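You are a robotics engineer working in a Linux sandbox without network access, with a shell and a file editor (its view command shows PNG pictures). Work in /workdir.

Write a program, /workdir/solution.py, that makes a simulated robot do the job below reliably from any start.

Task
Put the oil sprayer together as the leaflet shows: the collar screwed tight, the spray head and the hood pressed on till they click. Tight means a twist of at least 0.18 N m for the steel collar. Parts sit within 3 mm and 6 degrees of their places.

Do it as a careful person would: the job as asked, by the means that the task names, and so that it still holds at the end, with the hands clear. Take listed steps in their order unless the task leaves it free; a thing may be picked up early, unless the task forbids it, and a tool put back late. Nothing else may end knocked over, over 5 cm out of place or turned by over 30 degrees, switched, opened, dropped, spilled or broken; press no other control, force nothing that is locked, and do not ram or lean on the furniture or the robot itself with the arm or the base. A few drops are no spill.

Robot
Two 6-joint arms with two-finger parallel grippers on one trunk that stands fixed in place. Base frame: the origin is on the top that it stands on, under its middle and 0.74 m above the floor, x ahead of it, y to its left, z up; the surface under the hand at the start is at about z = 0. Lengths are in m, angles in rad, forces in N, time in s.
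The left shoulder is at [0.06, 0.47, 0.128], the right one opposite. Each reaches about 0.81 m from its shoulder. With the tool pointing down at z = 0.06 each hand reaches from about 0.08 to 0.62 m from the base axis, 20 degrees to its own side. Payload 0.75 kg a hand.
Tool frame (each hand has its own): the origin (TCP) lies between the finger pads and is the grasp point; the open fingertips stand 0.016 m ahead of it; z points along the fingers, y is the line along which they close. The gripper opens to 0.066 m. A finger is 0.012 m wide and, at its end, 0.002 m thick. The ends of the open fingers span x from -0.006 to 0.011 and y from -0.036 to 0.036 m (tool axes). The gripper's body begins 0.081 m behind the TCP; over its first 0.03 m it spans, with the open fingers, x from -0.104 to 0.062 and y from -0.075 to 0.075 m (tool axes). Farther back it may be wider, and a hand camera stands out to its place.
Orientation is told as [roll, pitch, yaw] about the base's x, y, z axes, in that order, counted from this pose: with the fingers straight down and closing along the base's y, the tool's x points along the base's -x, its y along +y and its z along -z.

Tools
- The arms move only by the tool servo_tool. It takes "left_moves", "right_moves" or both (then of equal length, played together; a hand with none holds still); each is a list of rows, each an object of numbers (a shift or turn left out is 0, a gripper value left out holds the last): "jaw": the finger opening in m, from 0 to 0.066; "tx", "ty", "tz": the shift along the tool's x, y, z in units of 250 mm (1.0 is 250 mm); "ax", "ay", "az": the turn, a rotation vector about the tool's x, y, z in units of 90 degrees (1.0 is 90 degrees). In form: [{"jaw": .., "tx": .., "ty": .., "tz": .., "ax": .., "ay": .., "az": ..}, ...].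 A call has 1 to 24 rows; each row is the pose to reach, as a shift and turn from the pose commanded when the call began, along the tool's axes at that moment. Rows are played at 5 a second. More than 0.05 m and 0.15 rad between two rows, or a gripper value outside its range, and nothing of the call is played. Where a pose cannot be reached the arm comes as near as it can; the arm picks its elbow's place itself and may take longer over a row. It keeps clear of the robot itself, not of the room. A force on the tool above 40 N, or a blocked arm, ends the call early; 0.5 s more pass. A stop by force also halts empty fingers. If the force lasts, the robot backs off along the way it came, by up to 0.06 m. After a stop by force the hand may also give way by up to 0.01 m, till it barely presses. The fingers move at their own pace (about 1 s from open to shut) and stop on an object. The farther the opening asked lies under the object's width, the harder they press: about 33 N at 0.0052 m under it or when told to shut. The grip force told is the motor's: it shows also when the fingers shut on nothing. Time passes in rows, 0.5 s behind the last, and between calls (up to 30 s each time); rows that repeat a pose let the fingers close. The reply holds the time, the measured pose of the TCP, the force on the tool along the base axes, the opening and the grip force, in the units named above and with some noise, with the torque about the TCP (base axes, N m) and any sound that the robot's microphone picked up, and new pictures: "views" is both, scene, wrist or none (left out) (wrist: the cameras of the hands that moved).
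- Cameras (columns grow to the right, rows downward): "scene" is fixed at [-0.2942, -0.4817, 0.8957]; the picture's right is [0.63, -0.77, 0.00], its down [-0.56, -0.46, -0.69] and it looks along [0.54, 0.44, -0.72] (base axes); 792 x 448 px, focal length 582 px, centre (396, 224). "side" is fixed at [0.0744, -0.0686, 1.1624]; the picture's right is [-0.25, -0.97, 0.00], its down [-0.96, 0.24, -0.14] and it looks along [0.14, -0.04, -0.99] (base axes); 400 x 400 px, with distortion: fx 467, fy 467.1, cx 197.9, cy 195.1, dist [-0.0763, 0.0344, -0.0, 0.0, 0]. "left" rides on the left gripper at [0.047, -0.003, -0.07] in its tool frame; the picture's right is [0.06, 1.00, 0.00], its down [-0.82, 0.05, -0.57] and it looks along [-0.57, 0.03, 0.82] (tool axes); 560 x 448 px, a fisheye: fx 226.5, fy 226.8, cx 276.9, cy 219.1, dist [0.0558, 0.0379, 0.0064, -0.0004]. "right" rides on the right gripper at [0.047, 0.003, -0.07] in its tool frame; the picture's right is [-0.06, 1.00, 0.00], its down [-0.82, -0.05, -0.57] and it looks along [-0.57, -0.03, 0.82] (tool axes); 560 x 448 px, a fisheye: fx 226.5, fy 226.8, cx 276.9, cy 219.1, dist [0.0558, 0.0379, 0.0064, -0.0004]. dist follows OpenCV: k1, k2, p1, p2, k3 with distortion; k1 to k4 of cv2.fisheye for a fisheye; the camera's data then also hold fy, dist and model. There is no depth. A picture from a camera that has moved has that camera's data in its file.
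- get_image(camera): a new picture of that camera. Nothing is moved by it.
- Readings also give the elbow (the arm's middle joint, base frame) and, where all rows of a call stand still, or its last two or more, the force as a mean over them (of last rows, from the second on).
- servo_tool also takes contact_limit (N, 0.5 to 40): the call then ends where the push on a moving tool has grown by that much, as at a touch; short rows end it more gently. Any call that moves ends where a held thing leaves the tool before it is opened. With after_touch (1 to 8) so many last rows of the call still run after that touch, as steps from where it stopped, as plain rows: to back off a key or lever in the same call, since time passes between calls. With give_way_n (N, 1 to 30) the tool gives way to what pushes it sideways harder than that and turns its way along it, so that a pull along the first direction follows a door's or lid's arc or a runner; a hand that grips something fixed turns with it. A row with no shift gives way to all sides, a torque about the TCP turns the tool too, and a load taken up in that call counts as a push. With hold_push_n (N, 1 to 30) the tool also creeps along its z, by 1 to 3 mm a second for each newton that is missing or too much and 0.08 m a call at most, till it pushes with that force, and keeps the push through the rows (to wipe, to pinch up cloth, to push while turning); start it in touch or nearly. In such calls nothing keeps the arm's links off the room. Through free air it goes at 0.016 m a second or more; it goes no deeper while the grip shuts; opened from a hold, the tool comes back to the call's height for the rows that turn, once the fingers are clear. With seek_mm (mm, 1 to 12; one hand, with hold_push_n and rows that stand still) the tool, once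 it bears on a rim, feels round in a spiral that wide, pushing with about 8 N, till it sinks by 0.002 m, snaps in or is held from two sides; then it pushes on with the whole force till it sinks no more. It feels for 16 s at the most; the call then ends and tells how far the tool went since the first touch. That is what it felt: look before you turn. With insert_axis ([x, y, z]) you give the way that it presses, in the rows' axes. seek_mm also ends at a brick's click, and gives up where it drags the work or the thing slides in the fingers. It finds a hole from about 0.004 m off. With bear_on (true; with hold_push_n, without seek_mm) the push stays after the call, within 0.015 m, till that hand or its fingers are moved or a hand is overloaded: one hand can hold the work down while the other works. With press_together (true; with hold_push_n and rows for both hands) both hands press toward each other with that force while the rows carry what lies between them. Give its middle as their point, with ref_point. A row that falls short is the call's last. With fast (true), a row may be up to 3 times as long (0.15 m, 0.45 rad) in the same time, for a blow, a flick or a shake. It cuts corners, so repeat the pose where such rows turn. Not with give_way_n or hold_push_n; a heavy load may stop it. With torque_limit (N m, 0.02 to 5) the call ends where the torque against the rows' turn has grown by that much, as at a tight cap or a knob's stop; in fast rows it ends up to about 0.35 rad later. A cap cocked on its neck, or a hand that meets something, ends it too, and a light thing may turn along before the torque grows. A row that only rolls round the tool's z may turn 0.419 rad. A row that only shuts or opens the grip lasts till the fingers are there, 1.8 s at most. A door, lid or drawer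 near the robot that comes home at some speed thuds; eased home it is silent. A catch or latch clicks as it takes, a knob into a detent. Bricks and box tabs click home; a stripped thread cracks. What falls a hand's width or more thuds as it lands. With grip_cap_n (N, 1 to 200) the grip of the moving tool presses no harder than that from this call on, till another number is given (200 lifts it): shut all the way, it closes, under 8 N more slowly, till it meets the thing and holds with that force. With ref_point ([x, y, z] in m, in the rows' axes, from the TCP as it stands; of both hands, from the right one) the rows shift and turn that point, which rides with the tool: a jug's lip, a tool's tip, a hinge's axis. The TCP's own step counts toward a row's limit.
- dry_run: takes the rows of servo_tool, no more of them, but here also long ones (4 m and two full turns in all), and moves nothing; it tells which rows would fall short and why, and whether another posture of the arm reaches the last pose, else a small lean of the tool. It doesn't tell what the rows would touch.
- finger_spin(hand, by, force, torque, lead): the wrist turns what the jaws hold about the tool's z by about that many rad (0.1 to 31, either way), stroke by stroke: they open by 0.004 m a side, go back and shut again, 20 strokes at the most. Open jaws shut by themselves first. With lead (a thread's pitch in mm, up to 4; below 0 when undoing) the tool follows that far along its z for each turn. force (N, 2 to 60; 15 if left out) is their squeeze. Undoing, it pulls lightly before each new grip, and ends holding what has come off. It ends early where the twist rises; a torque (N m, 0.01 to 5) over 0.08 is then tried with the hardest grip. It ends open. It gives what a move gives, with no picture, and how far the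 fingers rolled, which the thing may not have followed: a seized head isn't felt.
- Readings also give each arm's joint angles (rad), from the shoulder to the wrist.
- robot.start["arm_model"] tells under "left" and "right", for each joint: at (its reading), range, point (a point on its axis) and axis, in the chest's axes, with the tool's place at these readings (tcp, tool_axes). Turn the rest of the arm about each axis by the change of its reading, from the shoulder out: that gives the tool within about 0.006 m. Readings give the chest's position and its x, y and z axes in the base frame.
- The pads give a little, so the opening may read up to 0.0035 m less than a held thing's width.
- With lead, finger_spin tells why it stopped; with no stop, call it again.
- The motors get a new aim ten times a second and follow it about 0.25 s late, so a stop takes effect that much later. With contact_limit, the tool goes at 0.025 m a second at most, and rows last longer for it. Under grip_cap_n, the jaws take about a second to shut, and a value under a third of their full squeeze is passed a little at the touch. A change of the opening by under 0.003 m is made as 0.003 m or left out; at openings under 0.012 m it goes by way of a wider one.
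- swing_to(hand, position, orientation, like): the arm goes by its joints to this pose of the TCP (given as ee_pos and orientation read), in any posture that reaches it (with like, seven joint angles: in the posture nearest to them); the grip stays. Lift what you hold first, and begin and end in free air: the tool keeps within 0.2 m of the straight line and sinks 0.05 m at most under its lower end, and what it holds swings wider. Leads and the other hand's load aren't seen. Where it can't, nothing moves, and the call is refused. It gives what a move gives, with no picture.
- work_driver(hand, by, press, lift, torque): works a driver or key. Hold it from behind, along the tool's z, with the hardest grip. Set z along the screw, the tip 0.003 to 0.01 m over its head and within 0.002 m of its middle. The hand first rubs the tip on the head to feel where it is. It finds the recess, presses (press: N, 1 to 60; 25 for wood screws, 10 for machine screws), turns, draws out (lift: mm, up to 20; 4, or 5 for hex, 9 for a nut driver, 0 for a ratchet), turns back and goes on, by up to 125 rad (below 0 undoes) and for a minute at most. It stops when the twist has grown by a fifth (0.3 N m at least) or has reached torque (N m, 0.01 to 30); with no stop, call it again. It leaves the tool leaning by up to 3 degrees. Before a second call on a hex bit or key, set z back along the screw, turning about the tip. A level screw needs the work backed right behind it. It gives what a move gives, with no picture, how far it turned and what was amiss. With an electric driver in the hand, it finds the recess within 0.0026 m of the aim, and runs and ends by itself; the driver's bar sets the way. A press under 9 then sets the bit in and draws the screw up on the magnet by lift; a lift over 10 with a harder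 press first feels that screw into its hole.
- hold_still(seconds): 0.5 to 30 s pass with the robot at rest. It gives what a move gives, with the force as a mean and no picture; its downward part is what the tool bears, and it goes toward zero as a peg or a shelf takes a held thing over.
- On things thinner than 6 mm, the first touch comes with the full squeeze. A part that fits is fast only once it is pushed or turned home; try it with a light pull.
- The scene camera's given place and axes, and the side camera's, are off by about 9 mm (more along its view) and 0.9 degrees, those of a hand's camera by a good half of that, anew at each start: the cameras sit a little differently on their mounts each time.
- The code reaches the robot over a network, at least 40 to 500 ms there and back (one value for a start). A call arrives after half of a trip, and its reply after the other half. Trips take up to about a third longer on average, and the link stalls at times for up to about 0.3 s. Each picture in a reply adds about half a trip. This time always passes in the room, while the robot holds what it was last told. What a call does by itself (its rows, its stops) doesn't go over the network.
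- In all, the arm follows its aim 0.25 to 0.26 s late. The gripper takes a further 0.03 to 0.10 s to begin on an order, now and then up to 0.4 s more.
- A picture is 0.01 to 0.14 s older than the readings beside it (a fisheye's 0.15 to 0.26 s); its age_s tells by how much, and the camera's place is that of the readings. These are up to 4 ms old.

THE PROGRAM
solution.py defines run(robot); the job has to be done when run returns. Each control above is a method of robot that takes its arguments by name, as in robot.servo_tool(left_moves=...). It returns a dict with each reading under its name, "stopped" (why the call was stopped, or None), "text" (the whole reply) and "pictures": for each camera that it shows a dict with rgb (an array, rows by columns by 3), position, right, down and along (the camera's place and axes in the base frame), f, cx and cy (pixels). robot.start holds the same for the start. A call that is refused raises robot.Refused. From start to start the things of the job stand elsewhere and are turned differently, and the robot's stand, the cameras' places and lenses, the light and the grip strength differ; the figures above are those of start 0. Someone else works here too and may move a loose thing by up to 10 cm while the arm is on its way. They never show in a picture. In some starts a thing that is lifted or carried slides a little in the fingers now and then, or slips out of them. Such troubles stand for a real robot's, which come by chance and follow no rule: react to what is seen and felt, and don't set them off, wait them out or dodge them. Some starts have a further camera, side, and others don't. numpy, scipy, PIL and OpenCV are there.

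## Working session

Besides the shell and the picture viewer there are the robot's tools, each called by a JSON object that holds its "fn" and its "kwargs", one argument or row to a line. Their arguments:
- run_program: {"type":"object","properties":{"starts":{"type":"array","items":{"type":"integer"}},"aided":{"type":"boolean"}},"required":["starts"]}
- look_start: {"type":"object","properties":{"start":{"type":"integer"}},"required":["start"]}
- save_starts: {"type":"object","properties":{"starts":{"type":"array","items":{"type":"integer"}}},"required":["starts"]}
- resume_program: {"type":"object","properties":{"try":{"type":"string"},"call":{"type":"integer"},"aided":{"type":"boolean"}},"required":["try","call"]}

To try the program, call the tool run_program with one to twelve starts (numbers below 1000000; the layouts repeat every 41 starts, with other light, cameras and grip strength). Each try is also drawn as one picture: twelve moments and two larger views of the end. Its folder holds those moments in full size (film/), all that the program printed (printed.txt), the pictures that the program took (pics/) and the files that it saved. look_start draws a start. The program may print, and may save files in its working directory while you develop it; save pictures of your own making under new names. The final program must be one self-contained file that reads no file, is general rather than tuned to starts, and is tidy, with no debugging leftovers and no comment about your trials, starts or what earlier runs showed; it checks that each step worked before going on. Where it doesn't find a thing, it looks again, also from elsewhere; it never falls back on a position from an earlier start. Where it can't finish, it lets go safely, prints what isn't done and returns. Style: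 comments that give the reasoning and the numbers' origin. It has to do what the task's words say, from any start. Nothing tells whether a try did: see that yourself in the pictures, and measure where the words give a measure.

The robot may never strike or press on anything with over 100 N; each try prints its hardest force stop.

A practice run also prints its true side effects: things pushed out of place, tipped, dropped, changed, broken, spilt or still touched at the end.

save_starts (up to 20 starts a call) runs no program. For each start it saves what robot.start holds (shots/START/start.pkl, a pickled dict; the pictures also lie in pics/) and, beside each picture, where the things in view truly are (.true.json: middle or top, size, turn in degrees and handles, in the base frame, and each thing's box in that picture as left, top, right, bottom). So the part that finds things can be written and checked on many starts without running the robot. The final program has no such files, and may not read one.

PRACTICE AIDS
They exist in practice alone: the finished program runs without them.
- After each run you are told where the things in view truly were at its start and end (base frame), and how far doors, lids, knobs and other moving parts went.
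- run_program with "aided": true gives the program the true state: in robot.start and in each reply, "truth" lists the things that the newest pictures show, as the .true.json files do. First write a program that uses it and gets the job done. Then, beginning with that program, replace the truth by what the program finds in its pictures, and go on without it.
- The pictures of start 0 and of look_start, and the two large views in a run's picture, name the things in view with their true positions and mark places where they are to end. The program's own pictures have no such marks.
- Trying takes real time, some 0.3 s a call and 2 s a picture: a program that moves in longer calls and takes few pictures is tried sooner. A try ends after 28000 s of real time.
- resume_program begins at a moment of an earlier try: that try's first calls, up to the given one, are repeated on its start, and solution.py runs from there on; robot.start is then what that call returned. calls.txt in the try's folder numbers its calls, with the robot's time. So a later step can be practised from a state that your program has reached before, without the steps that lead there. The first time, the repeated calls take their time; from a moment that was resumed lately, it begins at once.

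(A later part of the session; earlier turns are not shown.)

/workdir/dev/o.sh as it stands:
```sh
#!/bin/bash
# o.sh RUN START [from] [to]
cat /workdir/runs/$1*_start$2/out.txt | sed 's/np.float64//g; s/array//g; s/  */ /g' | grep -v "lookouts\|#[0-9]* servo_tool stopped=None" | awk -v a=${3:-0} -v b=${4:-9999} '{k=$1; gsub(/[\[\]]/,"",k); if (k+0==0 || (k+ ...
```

View /workdir/v.png

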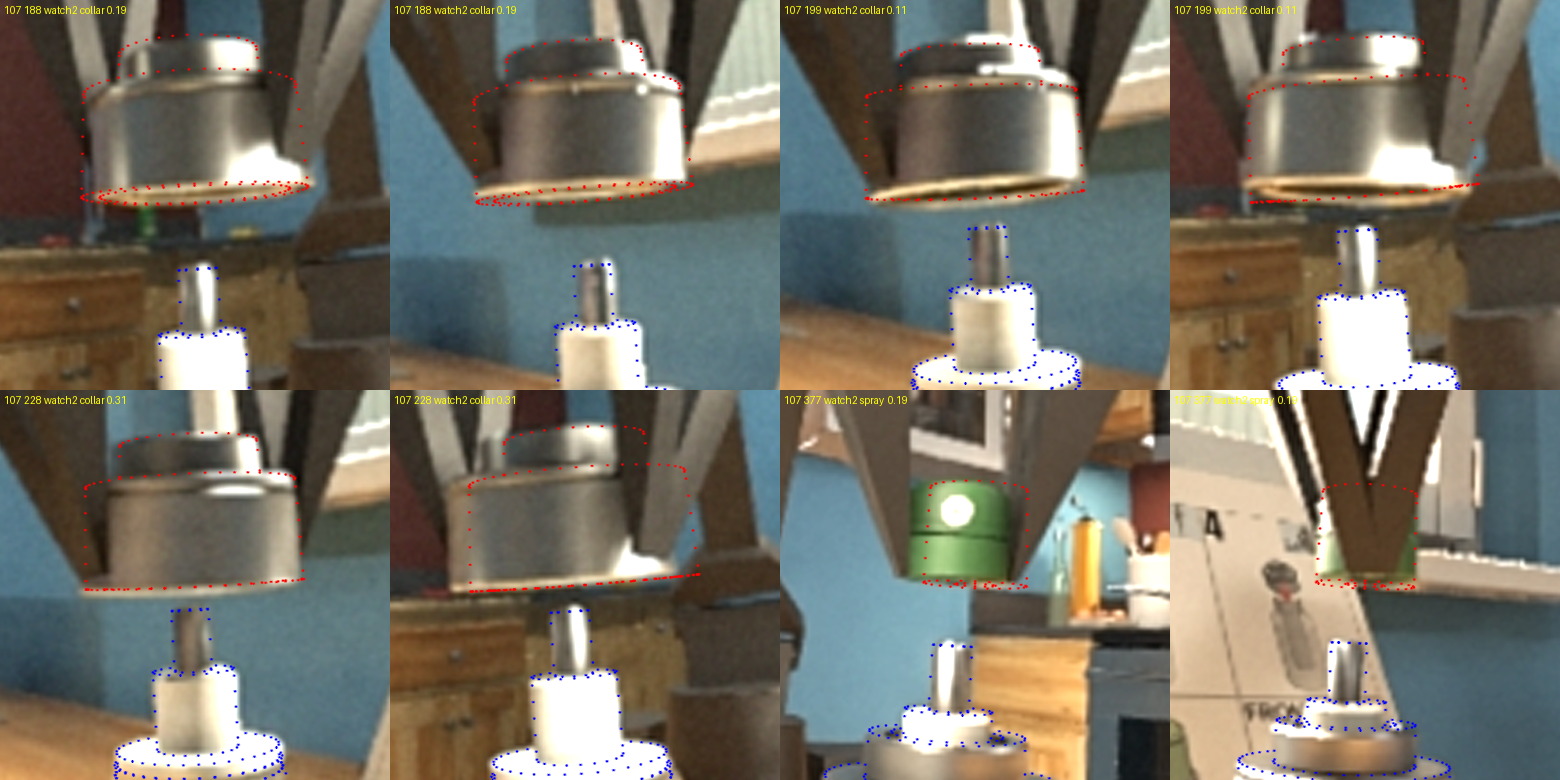

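```bash
cd /workdir && dev/o.sh 023 112 225 999 | grep -v "stroke\|twist\|search [a-z ]* merit 0.[3-9]"; echo; dev/o.sh 023 114 125 400 | grep -v "stroke\|twist\|search [a-z ]* merit 0.[3-9]"; echo; dev/o.sh 023 116 60 140 | grep -v "stroke\|twist\|search [a-z ]* merit 0.[3-9]";  echo; dev/o.sh 023 111 | grep -B6 -A12 TROUBLE
```

```text
[225] sight bottle q 0.13 [ 1.3 -1.4 3.8] tilt 0.0
[225] watch1 spray head q 0.21 [ 0.2 -0.2 -0.2] tilt 0.1
[225] off 0.1
[226] lower 0.143 [ 0.6 -0. 144.8] [ 6.3 -16.1 8.8]
[227] press 12 snap [ 0.5 -0.3 137.3] [-3.4 7.8 -4.2]
[230] sight bottle q 0.12 [ 2.9 -3.1 3.3] tilt 0.0
[230] mount hood cost 0.9 right 0.02 [-0.1736 0. -0.9848]
[235] down hood q 0.17 [-1.1 -0.1 1.3] tilt 0.0
[237] down hood q 0.20 [ 0.3 0.2 -1.5] tilt 0.0
[239] gripped right p [ 358. -153.8 42.2] gap 36.7
[242] over bottle q 0.17 [ 2.9 -6. 0. ] tilt 0.0
[244] sight bottle q 0.12 [1.6 0.5 1.9] tilt 0.0
[248] sight bottle q 0.16 [ 2.1 -2.7 0.6] tilt 0.0
[248] watch2 hood q 0.20 [-0.2 -1.5 -2.7] tilt 3.4
[251] sight bottle q 0.15 [ 2. -2.6 0.6] tilt 0.0
[251] watch1 hood q 0.09 [ 0.2 -0.1 2. ] tilt 0.4
[251] off 0.2
[252] lower 0.147 [ -0.2 -0.5 151.7] [-1.5 -5.3 -2.6]
[253] lower 0.134 [ -0.5 0.3 134.1] [-2.6 -8.3 -5.3]
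[254] lower 0.124 [ 1.3 0.1 127.9] [4. 7.9 8.3]
[255] press 12 [ 2.2 0.9 125.8] [ 5. 10.1 13.1]
[256] press 19 [ -0.7 -0.6 125.6] [-1.5 -4.2 7.6]
[257] press 26 [ -0.4 -0.6 114.9] [-0.5 -0.7 6.4]
[260] sight bottle q 0.07 [ 2.9 -3.8 -1.1] tilt 0.0
[260] TROUBLE the bottle is not seen with the hood on it
[306] search bottle merit 0.048 ('standing', ([ 0.2453, -0.0071, 0.0927]), 0.06)
[306] bottle [(0.0, None), ((3.7), ([0.2418, 0.0018])), ((3.7), ([0.2813, 0.0022])), ((3.6), ([ 0.2413, -0.0378])), ((3.8), ([0.2424, 0.0406]))]
[306] real time 1308

[126] sight bottle q 0.15 [-1.1 0.2 3.3] tilt 0.0
[126] watch1 pump q 0.20 [ 0.8 -0.8 1.1] tilt 0.4
[126] off 1.3
[127] lower 0.106 [ 1. -1.8 109.3] [ 2.9 -6.6 3.6]
[128] lower 0.038 [-1.4 1.1 35.6] [ 0.8 -2.5 -1. ]
[129] lower 0.028 [-0.4 -1. 30.8] [-0.6 1.2 -2.9]
[132] sight bottle q 0.15 [-0.9 0.1 2.8] tilt 0.0
[132] mount collar cost 1.9 right 0.0095 [-0.1736 0. -0.9848]
[137] down collar q 0.24 [ 1. 1.8 -0.2] tilt 0.0
[139] down collar q 0.25 [0.2 0. 0.2] tilt 0.0
[141] gripped right p [396.9 -29.8 34.2] gap 42.9
[144] over bottle q 0.12 [-2.4 1. 0. ] tilt 0.0
[147] sight bottle q 0.16 [-1.5 0.8 2.5] tilt 0.0
[151] sight bottle q 0.17 [-1.6 -1.3 3. ] tilt 0.0
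[151] watch2 collar q 0.23 [ 2.2 -3. -3.4] tilt 0.6
[153] sight bottle q 0.16 [-1.3 -1.1 2.9] tilt 0.0
[153] watch1 collar q 0.27 [ 0. -0. 0.7] tilt 0.1
[153] off 0.3
[154] lower 0.136 [ -0.1 -0.3 133.5] [ 1.2 1.7 -1.6]
[155] lower 0.114 [ -1.6 1.3 116.5] [ 4.1 14.7 4.2]
[156] lower 0.104 [ -0.3 1.8 110.4] [1.8 7.1 3.5]
[158] sight bottle q 0.16 [-0.9 -0.7 3.1] tilt 0.0
[162] sight bottle q 0.16 [-1. 0.6 2.8] tilt 0.0
[162] watch2 collar q 0.14 [ 1.1 0.6 -3.8] tilt 1.0
[165] sight bottle q 0.16 [-1. 0.6 2.8] tilt 0.0
[165] watch1 collar q 0.06 [-0.7 0.4 -0.2] tilt 0.6
[165] off 1.4
[166] lower 0.136 [ -0.2 -0.4 134.7] [ 4. 10.5 3.1]
[167] lower 0.114 [ -0.4 -1. 114.5] [ -3.1 -11.7 -5.9]
[168] lower 0.104 [ -0.3 2.3 106.8] [ 0.1 -0.2 -1.3]
[171] sight bottle q 0.07 [-1.1 0.6 3. ] tilt 0.0
[171] TROUBLE the bottle is not seen with the collar on it
[217] search bottle merit 0.021 ('lying', ([0.2723, 0.186 , 0.0381]), 0.06)
[217] search collar merit 0.093 ('lying', ([0.2711, 0.2663, 0.0339]), 0.34)
[217] bottle [((inf), None), ((inf), None), ((inf), None), ((inf), None)]
[217] TROUBLE there is no place to work on the bottle
[257] search bottle merit 0.023 ('lying', ([0.2734, 0.2508, 0.0385]), 0.07)
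[257] search collar merit 0.063 ('lying', ([0.2729, 0.1773, 0.0337]), 0.18)
[257] bottle [((inf), None), ((inf), None), ((inf), None), ((inf), None)]
[257] TROUBLE there is no place to work on the bottle
[297] search bottle merit 0.028 ('lying', ([0.2706, 0.2489, 0.0383]), 0.09)
[297] search collar merit 0.138 ('lying', ([0.2724, 0.1712, 0.0337]), 0.39)
[297] bottle [((inf), None), ((inf), None), ((inf), None), ((inf), None)]
[297] TROUBLE there is no place to work on the bottle
[341] search bottle merit 0.019 ('lying', ([0.4831, 0.212 , 0.0261]), 0.06)
[341] search collar merit 0.053 ('lying', ([0.2732, 0.1812, 0.0331]), 0.16)
[341] bottle [((10.2), ([0.2036, 0.0179])), ((10.4), ([ 0.2536, -0.0021])), ((10.9), ([ 0.2036, -0.0221])), ((10.9), ([ 0.287, -0.003]))]
[341] move bottle cost 1.4 left 0.073 [ 0.1736 0. -0.9848] to [0.2036 0.0179 0.0944]
[345] down bottle q 0.02 [ 1.9 1.9 -0.2] tilt 0.0
[345] TROUBLE the bottle is not where it was
[389] search bottle merit 0.021 ('lying', ([0.2702, 0.2487, 0.0387]), 0.06)
[389] search collar merit 0.067 ('lying', ([0.2726, 0.1752, 0.0338]), 0.18)
[389] bottle [((inf), None), ((inf), None), ((inf), None), ((inf), None)]
[389] TROUBLE there is no place to work on the bottle

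[65] set bottle q 0.19 [ 2.7 -0.4 0.8] tilt 0.0
[65] mount filter tube cost 1.6 right 0.087 [ 0. 0. -1.]
[68] down filter tube q 0.45 [-0.3 0.2 0.4] tilt 0.0
[70] down filter tube q 0.45 [ 0. 0. -0.] tilt 0.0
[76] gripped right p [356.9 -42.7 111.2] gap 30.2
[79] over bottle q 0.11 [-0.6 0. 0. ] tilt 0.0
[82] sight bottle q 0.18 [0.7 0.2 1.6] tilt 0.0
[86] sight bottle q 0.23 [-0.7 1.4 4.5] tilt 0.0
[86] watch2 filter tube q 0.16 [ 0.5 0.7 -3. ] tilt 0.4
[92] settle failed [ -0.0242 -1.1984 -2.9879 -14.2013 -0.1459 -3.101 ]
[93] sight bottle q 0.19 [ 0.2 -0.4 1.3] tilt 0.0
[93] watch1 filter tube q 0.12 [ 1.5 -2.6 0.8] tilt 0.1
[93] off 3.4
[95] sight bottle q 0.21 [-0.7 1.5 5.6] tilt 0.0
[99] sight bottle q 0.18 [0.6 0.2 1.7] tilt 0.0
[99] watch2 filter tube q 0.13 [-1.5 2.5 -0.1] tilt 0.3
[102] sight bottle q 0.17 [0.7 0.2 2. ] tilt 0.0
[102] watch1 filter tube q 0.21 [0.3 0.2 0.3] tilt 0.2
[102] off 0.4
[103] lower 0.104 [ -0.2 0.8 109.7] [1.6 8.6 8.9]
[105] sight bottle q 0.18 [0.4 0.1 1.7] tilt 0.0
[109] sight bottle q 0.25 [ 0.3 -0.6 0.8] tilt 0.0
[109] watch2 filter tube q 0.16 [-0.9 -0.8 -2.4] tilt 0.5
[112] sight bottle q 0.24 [ 0.3 -0.6 0.8] tilt 0.0
[112] watch1 filter tube q 0.11 [ 0.3 0.1 -0.3] tilt 0.2
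[112] off 0.8
[113] lower 0.104 [ -1.3 0.8 105.5] [1.3 5.2 1.5]
[114] lower 0.045 [ 1.6 -1.6 46.2] [1.9 8.2 2.4]
[115] lower 0.035 [ 0.1 0.2 33.7] [ 2.1 10.2 2.1]
[115] TROUBLE the filter tube has slipped

[48] bottle [((13.8), ([ 0.1822, -0.0287])), ((14.2), ([0.1618, 0.0118])), ((14.1), ([ 0.2206, -0.0376])), ((13.9), ([ 0.1924, -0.0694]))]
[48] move bottle cost 0.7 right 0.1035 [ 0. 0. -1.] to [ 0.1822 -0.0287 0.1255]
[51] down bottle q 0.19 [-0. 0.6 0.3] tilt 0.0
[53] down bottle q 0.20 [-0. -0.1 0.3] tilt 0.0
[56] gripped right p [ 215.4 -157.9 125.9] gap 33.7
[58] #58 servo_tool stopped=stopped in row 5 (right hand): the held thing left the tool; the commanded pose is now the measured one {}
[58] TROUBLE the right arm was stopped in row 5 (right hand): the held thing left the tool
[101] search hood merit 0.601 ('standing', ([ 0.2945, -0.1967, 0.0326]), 0.54)
[101] search spray head merit 0.423 ('standing', ([ 0.1576, -0.2987, 0.0224]), 0.38)
[101] search filter tube merit 0.558 ('standing', ([0.3624, 0.0036, 0.0603]), 0.46)
[101] search bottle merit 0.050 ('standing', ([ 0.2081, -0.123 , 0.0687]), 0.15)
[101] search pump merit 0.308 ('lying', ([ 0.2985, -0.0544, 0.024 ]), 0.39)
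[101] search collar merit 0.133 ('standing', ([ 0.3571, -0.1397, 0.0274]), 0.19)
[101] bottle [((13.6), ([ 0.1822, -0.0287])), ((14.0), ([0.1618, 0.0118])), ((13.8), ([ 0.2206, -0.0376])), ((13.7), ([ 0.1924, -0.0694]))]
[101] move bottle cost 0.6 right 0.1035 [ 0. 0. -1.] to [ 0.1822 -0.0287 0.1255]
[104] down bottle q 0.17 [-0. 0.5 0.5] tilt 0.0
[106] down bottle q 0.18 [-0.1 -0. 0.5] tilt 0.0
[108] gripped right p [ 209.1 -120.4 126.2] gap 33.7
[115] set bottle q 0.18 [ 0.4 -0.8 1.2] tilt 0.0
```

```bash
cd /workdir && ls . src dev && wc -l src/* && cat build.py && cat src/00_head.py src/10_arm.py src/20_view.py
```

```text
.:
build.py
dev
lay.py
mont.py
pics
runs
shots
solution.py
src
start0
v.png
v2.png

dev:
__pycache__
a.txt
a1.py
a10.py
a2.py
a3.py
a4.py
a5.py
a6.py
a7.py
a8.py
a9.py
b.txt
b1.py
b2.py
b3.py
b4.py
b5.py
b6.py
b7.py
b8.py
b9.py
base.py
c1.py
c2.py
c3.py
c4.py
c5.py
c6.py
c7.py
c8.py
cal.py
cam.py
cands0.pkl
cands1.pkl
fits.pkl
kin.py
lay41.py
m0.pkl
m16.pkl
m8.pkl
main.py
o.sh
off.py
p0.pkl
p16.pkl
p8.pkl
play.py
plot.py
prog.py
rec.py
sfm0.py
sfm1.py
sfm2.py
t1.py
t2.py
t3.py
t4.py
t5.py
t6.py
t7.py
t8.py
t9.py
t_survey.py
t_util.py

src:
00_head.py
10_arm.py
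20_view.py
30_shapes.py
35_fit.py
40_search.py
50_bench.py
60_plan.py
70_hands.py
80_job.py
   71 src/00_head.py
  257 src/10_arm.py
  141 src/20_view.py
  194 src/30_shapes.py
   94 src/35_fit.py
   79 src/40_search.py
  132 src/50_bench.py
  285 src/60_plan.py
  179 src/70_hands.py
  261 src/80_job.py
 1693 total
"""python3 build.py [run:call] [tail.py ...]: concatenates src/ (and dev tails) into solution.py; no arguments: the final program"""
import glob,sys
t=''.join(open(f).read() for f in sorted(glob.glob('/workdir/src/*.py')))
open('/workdir/dev/prog.py','w').write(t)
args=sys.argv[1:]
if args:
    rp=None
    if ':' in args[0]: a,b=args.pop(0).split(':'); rp=(a,int(b))
    t+=f'\nREPLAY={rp!r}\n'
else: t=''.join(l for l in t.splitlines(True) if not l.rstrip().endswith('#dev'))
for a in args: t+='\n'+open(a).read()
open('/workdir/solution.py','w').write(t.rstrip('\n')+'\n')
compile(t,'s','exec')
"""Puts the oil sprayer together: filter tube, pump, collar, spray head, hood."""
from collections import namedtuple
from contextlib import suppress
from functools import cache, cached_property
from itertools import product

import cv2
import numpy as np
from scipy.spatial.distance import cdist
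from scipy.spatial.transform import Rotation

UP = np.array([0.0, 0.0, 1.0])


class Trouble(Exception):
    """A step did not work out."""


class FellShort(Trouble):
    """An arm could not take a pose from the posture that it was in."""


# ---------------------------------------------------------------- small maths

def unit(v):
    return v / (np.linalg.norm(v, axis=-1, keepdims=True) + 1e-12)


def norm(v):
    return np.linalg.norm(v, axis=-1)


def turn(vector):
    """Rotation matrix of a rotation vector."""
    return cv2.Rodrigues(np.asarray(vector, float))[0]


def turn_of(matrix):
    return Rotation.from_matrix(matrix).as_rotvec()


def rx(a):
    c, s = np.cos(a), np.sin(a)
    return np.array([[1, 0, 0], [0, c, -s], [0, s, c]])


def ry(a):
    c, s = np.cos(a), np.sin(a)
    return np.array([[c, 0, s], [0, 1, 0], [-s, 0, c]])


def rz(a):
    c, s = np.cos(a), np.sin(a)
    return np.array([[c, -s, 0], [s, c, 0], [0, 0, 1]])


def cross(a, b):
    return np.stack([a[..., 1] * b[..., 2] - a[..., 2] * b[..., 1],
                     a[..., 2] * b[..., 0] - a[..., 0] * b[..., 2],
                     a[..., 0] * b[..., 1] - a[..., 1] * b[..., 0]], -1)


def dot(a, b):
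    return (a * b).sum(-1)


def attitude(yaw=0.0, lean=0.0):
    """Tool axes. Without lean the fingers point down, and at yaw 0 the camera looks ahead.
    The lean is about the jaws' line; above 0 it raises the camera's side."""
    return rz(yaw) @ np.diag([-1.0, 1.0, -1.0]) @ ry(lean)


# ---------------------------------------------------------------- the arms

# Link lengths as robot.start["arm_model"] gives them: the elbow's set-off, upper arm,
# forearm, wrist to TCP. The three wrist axes meet in a point.
SET_OFF, UPPER_ARM, FOREARM, HAND = 0.0596, 0.3, 0.3, 0.1995
REAL_JOINTS = [0, 1, 3, 4, 5, 6]      # the readings' third joint is a dummy
OPEN = 0.066
# How far each joint yields to a torque (rad per N m). Shoulder and elbow are measured, by
# pushing down with 22 N; the wrist's motors are half as strong.
YIELD = np.array([0.003, 0.003, 0.003, 0.006, 0.006, 0.006])


def row(shift=(0, 0, 0), swing=(0, 0, 0), jaw=None):
    """A servo_tool row from a shift (m) and a turn (rad) in the tool's axes."""
    numbers = dict(zip(("tx", "ty", "tz", "ax", "ay", "az"), np.r_[np.divide(shift, 0.25), np.divide(swing, np.pi / 2)].tolist()))
    return numbers if jaw is None else dict(numbers, jaw=float(jaw))


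class Arm:
    """One arm: what its motors read, where it truly is, and how to get it somewhere."""

    def __init__(self, rig, name):
        self.rig, self.name = rig, name
        self.side = 1 if name == "left" else -1
        model = rig.reply["arm_model"][name]
        self.shoulder = np.add(model["point"][1], rig.reply["chest position"]).round(3)
        # The left arm's roll joints count the other way round.
        self.sign = np.array([-1, 1, 1, -1, 1, -1]) if name == "left" else np.ones(6)
        self.limit = np.abs(np.array(model["range"])[REAL_JOINTS]) * [-1, 1]
        self.limit[2, 0] *= -1
        # Found by calibrate(): six joint offsets, the camera's shift and turn on its
        # mount, and the give of shoulder, elbow and wrist per N m.
        self.errors = np.zeros(15)
        self.mount = None
        self.q = np.array(rig.reply[name + "_joint angles"])[REAL_JOINTS] * self.sign
        self.read()
        self.way = np.zeros(6)        # which way each joint last turned
        self.opening = OPEN
        self.load = None              # the part in the fingers, in the tool's frame
        self.way_out = None           # while it is down among things: the pose it came from

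    # -- kinematics

    def chain(self, q):
        """Shoulder, elbow and wrist, the joint axes, and the TCP's place and axes."""
        r0 = rz(q[0])
        r1 = r0 @ ry(q[1])
        r2 = r1 @ ry(q[2] - np.pi / 2)
        r3 = r2 @ rx(q[3])
        r4 = r3 @ ry(q[4])
        elbow = self.shoulder + r1 @ [SET_OFF, 0, UPPER_ARM]
        wrist = elbow + FOREARM * r2[:, 0]
        axes = np.array([UP, r0[:, 1], r0[:, 1], r2[:, 0], r3[:, 1], r4[:, 0]])
        return elbow, wrist, axes, wrist + HAND * r4[:, 0], r4 @ rx(q[5]) @ ry(np.pi / 2)

    def inverse(self, place, axes):
        """Joint angles of a pose, with the wrist bent either way; none beyond reach."""
        w = place - HAND * axes[:, 2] - self.shoulder
        out, far, bone = np.hypot(w[0], w[1]), norm(w), np.hypot(SET_OFF, UPPER_ARM)
        cosine = (far ** 2 + bone ** 2 - FOREARM ** 2) / (2 * far * bone)
        if cosine > 1:
            return []
        rise = np.arctan2(w[2], out) + np.arccos(cosine)
        q0, q1 = np.arctan2(w[1], w[0]), np.arctan2(UPPER_ARM, SET_OFF) - rise
        dip = -np.arctan2(w[2] - bone * np.sin(rise), out - bone * np.cos(rise))
        m = (rz(q0) @ ry(dip)).T @ axes @ ry(-np.pi / 2)
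        return [np.array([q0, q1, dip - q1 + np.pi / 2, np.arctan2(s * m[1, 0], -s * m[2, 0]),
                          s * np.arccos(np.clip(m[0, 0], -1, 1)), np.arctan2(s * m[0, 1], s * m[0, 2])])
                for s in (1, -1)]

    def weight_torque(self, q):
        """The arm's weight on its joints (N m), from rough link masses."""
        elbow, wrist, axes, place, _ = self.chain(q)
        origins = np.array([self.shoulder, self.shoulder, elbow, wrist, wrist, wrist])
        torque = np.zeros(6)
        for n, mass, centre in ((2, 0.8, (self.shoulder + elbow) / 2), (3, 0.75, (elbow + wrist) / 2),
                                (6, 0.9, 0.58 * wrist + 0.42 * place)):
            torque[:n] += dot(cross(centre - origins[:n], -9.81 * mass * UP), axes[:n])
        return torque

    def slip(self, torque, errors=None):
        """True joint angles less the read ones."""
        e = self.errors if errors is None else errors
        return e[:6] + np.array([0, e[12], e[13], 0, e[14], 0]) * torque

    def pose(self, q=None, slip=None):
        """The TCP's true place and axes at these readings."""
        q = self.q if q is None else q
        place, axes = self.chain(q + (self.slip(self.weight_torque(q)) if slip is None else slip))[3:]
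        return self.rig.level @ place + self.rig.lift, self.rig.level @ axes

    def solve(self, place, axes, like, margin=0.04):
        """The readings at which the TCP truly has this pose, with the wrist nearest to
        `like`; None if there are none."""
        back = self.rig.level.T
        both = self.inverse(back @ (place - self.rig.lift), back @ axes)
        if not both:
            return None
        q = min(both, key=lambda q: np.abs(q - like)[3:5].sum())
        q = q - self.slip(self.weight_torque(q))
        inside = (q > self.limit[:, 0] + margin) & (q < self.limit[:, 1] - margin)
        return q if inside.all() else None

    # -- readings

    def read(self):
        reply, name = self.rig.reply, self.name
        axes = Rotation.from_euler("xyz", reply[name + "_orientation"]).as_matrix() @ attitude()
        self.as_read = np.array(reply[name + "_ee_pos"]), axes
        self.q = self.exact(*self.as_read, np.array(reply[name + "_joint angles"])[REAL_JOINTS] * self.sign)
        self.gap = reply[name + "_finger_gap"]
        self.force = np.array(reply[name + "_force"]) #dev
        self.twist = reply[name + "_wrist_torque"][2]

    def jacobian(self, q, point=np.zeros(3)):
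        """How each joint shifts a point that rides with the tool, and turns the tool."""
        elbow, wrist, joint_axes, place, axes = self.chain(q)
        origins = np.array([self.shoulder, self.shoulder, elbow, wrist, wrist, wrist])
        return np.vstack([cross(joint_axes, place + axes @ point - origins).T, joint_axes.T])

    def exact(self, place, axes, q):
        """Sharpens joint readings (2 mrad steps) by the TCP's pose (0.1 mm steps)."""
        now, now_axes = self.chain(q)[3:]
        rows = np.vstack([self.jacobian(q) * np.repeat([1, 0.2], 3)[:, None], 0.05 * np.eye(6)])
        miss = np.r_[place - now, 0.2 * turn_of(axes @ now_axes.T), np.zeros(6)]
        return q + np.linalg.lstsq(rows, miss, rcond=None)[0]

    # -- moving

    def play(self, q):
        """How far each joint rests behind its command, from friction (rad). Measured by
        turning the joints to and fro; the shoulder's grows with its load."""
        return np.array([0.0015, 0.007 + 0.0017 * self.weight_torque(q)[1], 0.0065, 0.0012, 0.0028, 0.001])

    def follow(self, path):
        """Takes the joints through the readings in `path`. Each command leads its joint by
        the joint's play, so that a joint that turns round does not stand idle. At the end
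        the lead is taken back, or the arm would creep on by 0.3 mm a second."""
        for first in range(0, len(path), 22):
            at, way, aims = self.q, np.zeros(6), []
            for q in path[first:first + 22]:
                moves = np.abs(q - at) > 0.0008
                way, at = np.where(moves, np.sign(q - at), way), np.where(moves, q, at)
                aims.append(at + way * self.play(at))
            self.way = np.where(way != 0, way, self.way)
            start, start_axes = self.chain(self.q)[3:]
            poses = [self.chain(aim)[3:] for aim in aims + [aims[-1], at]]
            self.servo([row(start_axes.T @ (place - start), turn_of(start_axes.T @ axes)) for place, axes in poses])

    def servo(self, rows, **options):
        """Plays rows. Any stop is trouble, but for one on a torque limit that was asked for."""
        reply = self.rig.call("servo_tool", **{self.name + "_moves": rows}, **options)
        stop = reply["stopped"] or ""
        if "left the tool" in stop:
            self.load = None
        if stop and not ("torque_limit" in options and "torque" in stop):
            raise Trouble(f"the {self.name} arm was {stop.split(';')[0]}")
        if "out of reach" in reply["text"]:
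            raise FellShort(f"the {self.name} arm fell short")
        return reply

    def line_path(self, place, axes, step=0.025):
        """Readings along a straight line to a true pose."""
        here, here_axes = self.pose()
        swing = turn_of(axes @ here_axes.T)
        count = int(max(norm(place - here) / step, norm(swing) / 0.1)) + 1
        path = [self.q]
        for share in np.arange(1, count + 1) / count:
            q = self.solve(here + share * (place - here), turn(share * swing) @ here_axes, path[-1])
            if q is None or np.abs(q - path[-1]).max() > 0.35:
                raise Trouble(f"the {self.name} arm cannot follow the line")
            path.append(q)
        return path[1:]

    def joint_path(self, goal, start=None):
        """Readings along a straight line in joint angles, within a row's limits."""
        start = self.q if start is None else start
        poses = [self.chain(start + share * (goal - start))[3:] for share in np.linspace(0, 1, 9)]
        pace = max(max(norm(b[0] - a[0]) / 0.025, norm(turn_of(a[1].T @ b[1])) / 0.11)
                   for a, b in zip(poses, poses[1:]))
        count = int(8 * pace) + 1
        return [start + (goal - start) * k / count for k in range(1, count + 1)]

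    def line(self, place, axes, step):
        """Goes straight to a true pose, by `step` a row."""
        self.follow(self.line_path(place, axes, step))

    def settle(self, place, axes, point=np.zeros(3), across=0.0009, height=0.0015):
        """Corrects until a point that rides with the tool is where this pose puts it, to
        within `across` and `height`, and the tool's axes are right to a degree. A joint that
        turns round lands off by up to a third of its play, so each correction uses the set
        of joints that promises the least error."""
        weights = 1 / np.array([across, across, height, 0.02, 0.02, 0.02])
        for _ in range(5):
            now, now_axes = self.pose()
            miss = weights * np.r_[place + axes @ point - now - now_axes @ point, turn_of(axes @ now_axes.T)]
            if norm(miss) < 1:
                return
            rows, options = weights[:, None] * self.jacobian(self.q, point), []
            for used in product((0, 1), repeat=6):
                step = np.linalg.lstsq(np.vstack([rows * used, 10 * np.eye(6)]), np.r_[miss, np.zeros(6)], rcond=None)[0]
                scatter = norm(rows.T) * used * (0.0005 + 0.2 * self.play(self.q) * (step * self.way < 0))
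                options.append((np.hypot(norm(rows @ step - miss), norm(scatter)), step))
            self.follow(self.joint_path(self.q + min(options[1:], key=lambda option: option[0])[1]))
        say('settle failed',miss/weights*1000) #dev

    def press(self, place, axes, force):
        """Goes to a pose and bears down there. The arm yields a mm per newton,
        so each joint is led by what it will yield; that keeps the tool from tilting. The
        push is taken back in the same call."""
        goal = self.line_path(place, axes)[-1]
        lead = YIELD * (self.jacobian(self.q)[:3].T @ (-force * UP))
        path = [self.q + share * (goal + lead - self.q) for share in np.linspace(0.1, 1, 10)]
        self.follow(path + [goal + share * lead for share in (1, 1, 1, 1, 1, 0.75, 0.5, 0.25, 0)])

    def open(self, gap=None):
        """Opens the jaws; as far as the last time, if no gap is given."""
        self.opening = gap or self.opening
        self.servo([row(jaw=self.opening)] * 4, grip_cap_n=200)

    def shut(self, force=200):
        self.servo([row(jaw=0.0)] * 4, grip_cap_n=force)

    def holds(self, width):
        """The pads give, so the opening reads up to 3.5 mm less than the width held."""
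        return -0.005 < self.gap - width < 0.002

    def look(self):
        """A picture from this hand, with the readings of that moment."""
        return View(self, self.servo([row()], views="wrist")["pictures"][self.name])


class Rig:
    """The robot, with its last reply."""

    def __init__(self, robot):
        self.robot, self.reply = robot, robot.start
        self.heard = ""      # the sounds since this was last emptied
        # The calibrated arms agree with each other, but the table may lie a few mm and
        # mrad off in their frame. This turn and shift put it at z = 0.
        self.level, self.lift = np.eye(3), np.zeros(3)
        self.arms = [Arm(self, "left"), Arm(self, "right")]

    def call(self, tool, **arguments):
        try:
            self.reply = getattr(self.robot, tool)(**arguments)
        except self.robot.Refused as refusal:
            raise Trouble(f"a call was refused: {refusal}") from None
        self.heard += self.reply.get("heard") or ""
        for arm in self.arms:
            arm.read()
        return self.reply

    def other(self, arm):
        return self.arms[arm is self.arms[0]]


# ---------------------------------------------------------------- the hand cameras

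# A finger's cross sections, measured with the other hand's camera: z, from x, to x, and
# from and to y outward of the pad (tool axes, m).
FINGER = [(0.016, -0.001, 0.008, (0.0, 0.002)), (0.0, -0.007, 0.0115, (0.001, 0.009)),
          (-0.028, -0.018, 0.018, (0.003, 0.022)), (-0.042, -0.023, 0.028, (0.004, 0.026)),
          (-0.056, -0.022, 0.025, (0.005, 0.027)), (-0.075, -0.02, 0.02, (0.004, 0.027))]
LENS_CIRCLE = 265      # pixels; the picture is black from 282 on


class View:
    """A hand camera's picture, with the arm's readings at that moment."""

    def __init__(self, arm, picture):
        self.arm, self.rgb, self.gap, self.q = arm, picture["rgb"], arm.gap, arm.q
        self.focal = np.array([picture["f"], picture.get("fy", picture["f"])])
        self.middle = np.array([picture["cx"], picture["cy"]])
        self.dist = picture["dist"]
        self.torque = arm.weight_torque(self.q)
        place, axes = arm.as_read
        given = np.array([picture["right"], picture["down"], picture["along"]]).T
        self.given_mount = axes.T @ (picture["position"] - place), axes.T @ given
        if arm.mount is not None:
            self.locate()

    def locate(self, errors=None):
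        """Sets the true pose of tool and camera from the arm's calibration."""
        arm = self.arm
        e = arm.errors if errors is None else errors
        self.tcp, self.tool = arm.pose(self.q, arm.slip(self.torque, e))
        self.centre = self.tcp + self.tool @ (arm.mount[0] + e[6:9])
        self.axes = self.tool @ turn(e[9:12]) @ arm.mount[1]

    def bend(self, angle):
        """The fisheye's radius in focal lengths for a ray this far off its axis."""
        k, a2 = self.dist, angle * angle
        return angle * (1 + a2 * (k[0] + a2 * (k[1] + a2 * (k[2] + a2 * k[3]))))

    def project(self, points):
        local = (points - self.centre) @ self.axes
        out = np.hypot(local[..., 0], local[..., 1]) + 1e-12
        scale = self.bend(np.minimum(np.arctan2(out, local[..., 2]), 1.6)) / out
        return self.middle + self.focal * local[..., :2] * scale[..., None]

    @cached_property
    def slopes(self):
        """The slopes of the colours' logarithms, per pixel along rows and columns."""
        image = np.log(cv2.GaussianBlur(self.rgb.astype(np.float32), (0, 0), 0.6) + 30)
        return cv2.Scharr(image, -1, 1, 0) / 32, cv2.Scharr(image, -1, 0, 1) / 32

    @cached_property
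    def free(self):
        """Mask of the pixels that are inside the lens's circle and not hidden by a finger."""
        rows, columns = np.indices(self.rgb.shape[:2])
        mask = (np.hypot(columns - self.middle[0], rows - self.middle[1]) < LENS_CIRCLE).astype(np.uint8)
        for side in (1, -1):
            corners = np.array([[[x, side * (y + self.gap / 2), z] for x in xs for y in ys] for z, *xs, ys in FINGER])
            for near, far in zip(corners, corners[1:]):
                pixels = self.project(self.tcp + np.linspace(near, far, 4).reshape(-1, 3) @ self.tool.T)
                cv2.fillConvexPoly(mask, cv2.convexHull(np.int32(pixels)), 0)
        return cv2.erode(mask, np.ones((7, 7), np.uint8), borderValue=0).astype(np.float32)

    def rays(self, pixels):
        """Unit rays in the camera's own axes."""
        flat = (pixels - self.middle) / self.focal
        angles = np.linspace(0, 1.6, 400)
        angle = np.interp(norm(flat), self.bend(angles), angles)[..., None]
        return np.concatenate([unit(flat) * np.sin(angle), np.cos(angle)], -1)


# The spread to expect of Arm.errors: joints 2 to 3 degrees, the camera's mount 4 mm and
# half a degree (the maker's figures), and a give of a few mrad per N m.
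ERROR_SPREAD = np.array([0.04] * 6 + [0.004] * 3 + [0.007] * 3 + [0.001, 0.002, 0.004])


def matches(views):
    """SIFT matches between all pairs of views: view numbers, rays and a weight."""
    sift = cv2.SIFT_create(1500, contrastThreshold=0.01, enable_precise_upscale=True)
    found = []
    for view in views:
        grey = cv2.cvtColor(view.rgb, cv2.COLOR_RGB2GRAY)
        points, codes = sift.detectAndCompute(grey, (cv2.blur(grey, (9, 9)) > 60).astype(np.uint8))
        pixels = np.array([p.pt for p in points])
        found.append((pixels, view.rays(pixels), np.sqrt(codes / codes.sum(1, keepdims=True)),
                      np.array([p.size for p in points])))
    pairs = []
    for i, (pixels, rays, codes, sizes) in enumerate(found):
        for j, (pixels_j, rays_j, codes_j, sizes_j) in enumerate(found[:i]):
            if norm(views[i].tcp - views[j].tcp) + norm(views[i].centre - views[j].centre) < 0.04:
                continue
            alike = codes @ codes_j.T
            each, best = np.arange(len(codes)), alike.argmax(1)
            top, mutual = alike[each, best], alike.argmax(0)[best] == each
            alike[each, best] = 0
            # Lowe's ratio test; what stays put in the picture is a finger.
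            good = mutual & (1 - top < 0.5 * (1 - alike.max(1))) & (norm(pixels - pixels_j[best]) > 12)
            weight = 1 / np.sqrt(1 + (sizes ** 2 + sizes_j[best] ** 2) / 64)
            pairs.append((np.full(good.sum(), i), np.full(good.sum(), j), rays[good], rays_j[best[good]], weight[good]))
    return [np.concatenate(column) for column in zip(*pairs)]


def calibrate(arms, views):
    """Finds both arms' errors: those with which matched rays meet. Returns the matched points."""
    for arm in arms:
        shifts, turns = zip(*[view.given_mount for view in views if view.arm is arm])
        arm.mount = np.mean(shifts, 0), Rotation.from_matrix(turns).mean().as_matrix()
    for view in views:
        view.locate()
    first, second, rays_1, rays_2, weight = matches(views)

    def lines(x):
        for view in views:
            view.locate(x.reshape(2, -1)[arms.index(view.arm)] * ERROR_SPREAD)
        centres, axes = np.array([v.centre for v in views]), np.array([v.axes for v in views])
        return (centres[first], np.einsum("nij,nj->ni", axes[first], rays_1),
                centres[second], np.einsum("nij,nj->ni", axes[second], rays_2))

    def misses(x):
        """By how many pixels each pair of rays fails to meet."""
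        c1, r1, c2, r2 = lines(x)
        n1, n2 = cross(c1 - c2, r1), cross(c1 - c2, r2)
        return views[0].focal[0] * weight * dot(n1, r2) / np.sqrt(dot(n1, n1) + dot(n2, n2) + 1e-6)

    x = np.zeros(2 * len(ERROR_SPREAD))
    for scale in (24, 16, 8, 4, 2, 1, 1):      # pixels: 6 degrees are 24
        miss = misses(x)
        slope = np.array([(misses(x + 1e-3 * e) - miss) / 1e-3 for e in np.eye(len(x))])
        step = np.zeros(len(x))
        for _ in range(8):
            trust = 1 / (1 + ((miss + step @ slope) / scale) ** 2) ** 2 / scale ** 2
            step = -np.linalg.solve((slope * trust) @ slope.T + np.eye(len(x)), (slope * trust) @ miss + x)
        x = x + step
    for arm, errors in zip(arms, x.reshape(2, -1)):
        arm.errors = errors * ERROR_SPREAD
    good = np.abs(misses(x)) < 1.5
    c1, r1, c2, r2 = (part[good] for part in lines(x))
    across = cross(r1, r2)
    depth = dot(cross(c2 - c1, r2), across) / dot(across, across)
    return (c1 + depth[:, None] * r1)[(depth > 0.05) & (norm(across) > 0.15)]
```

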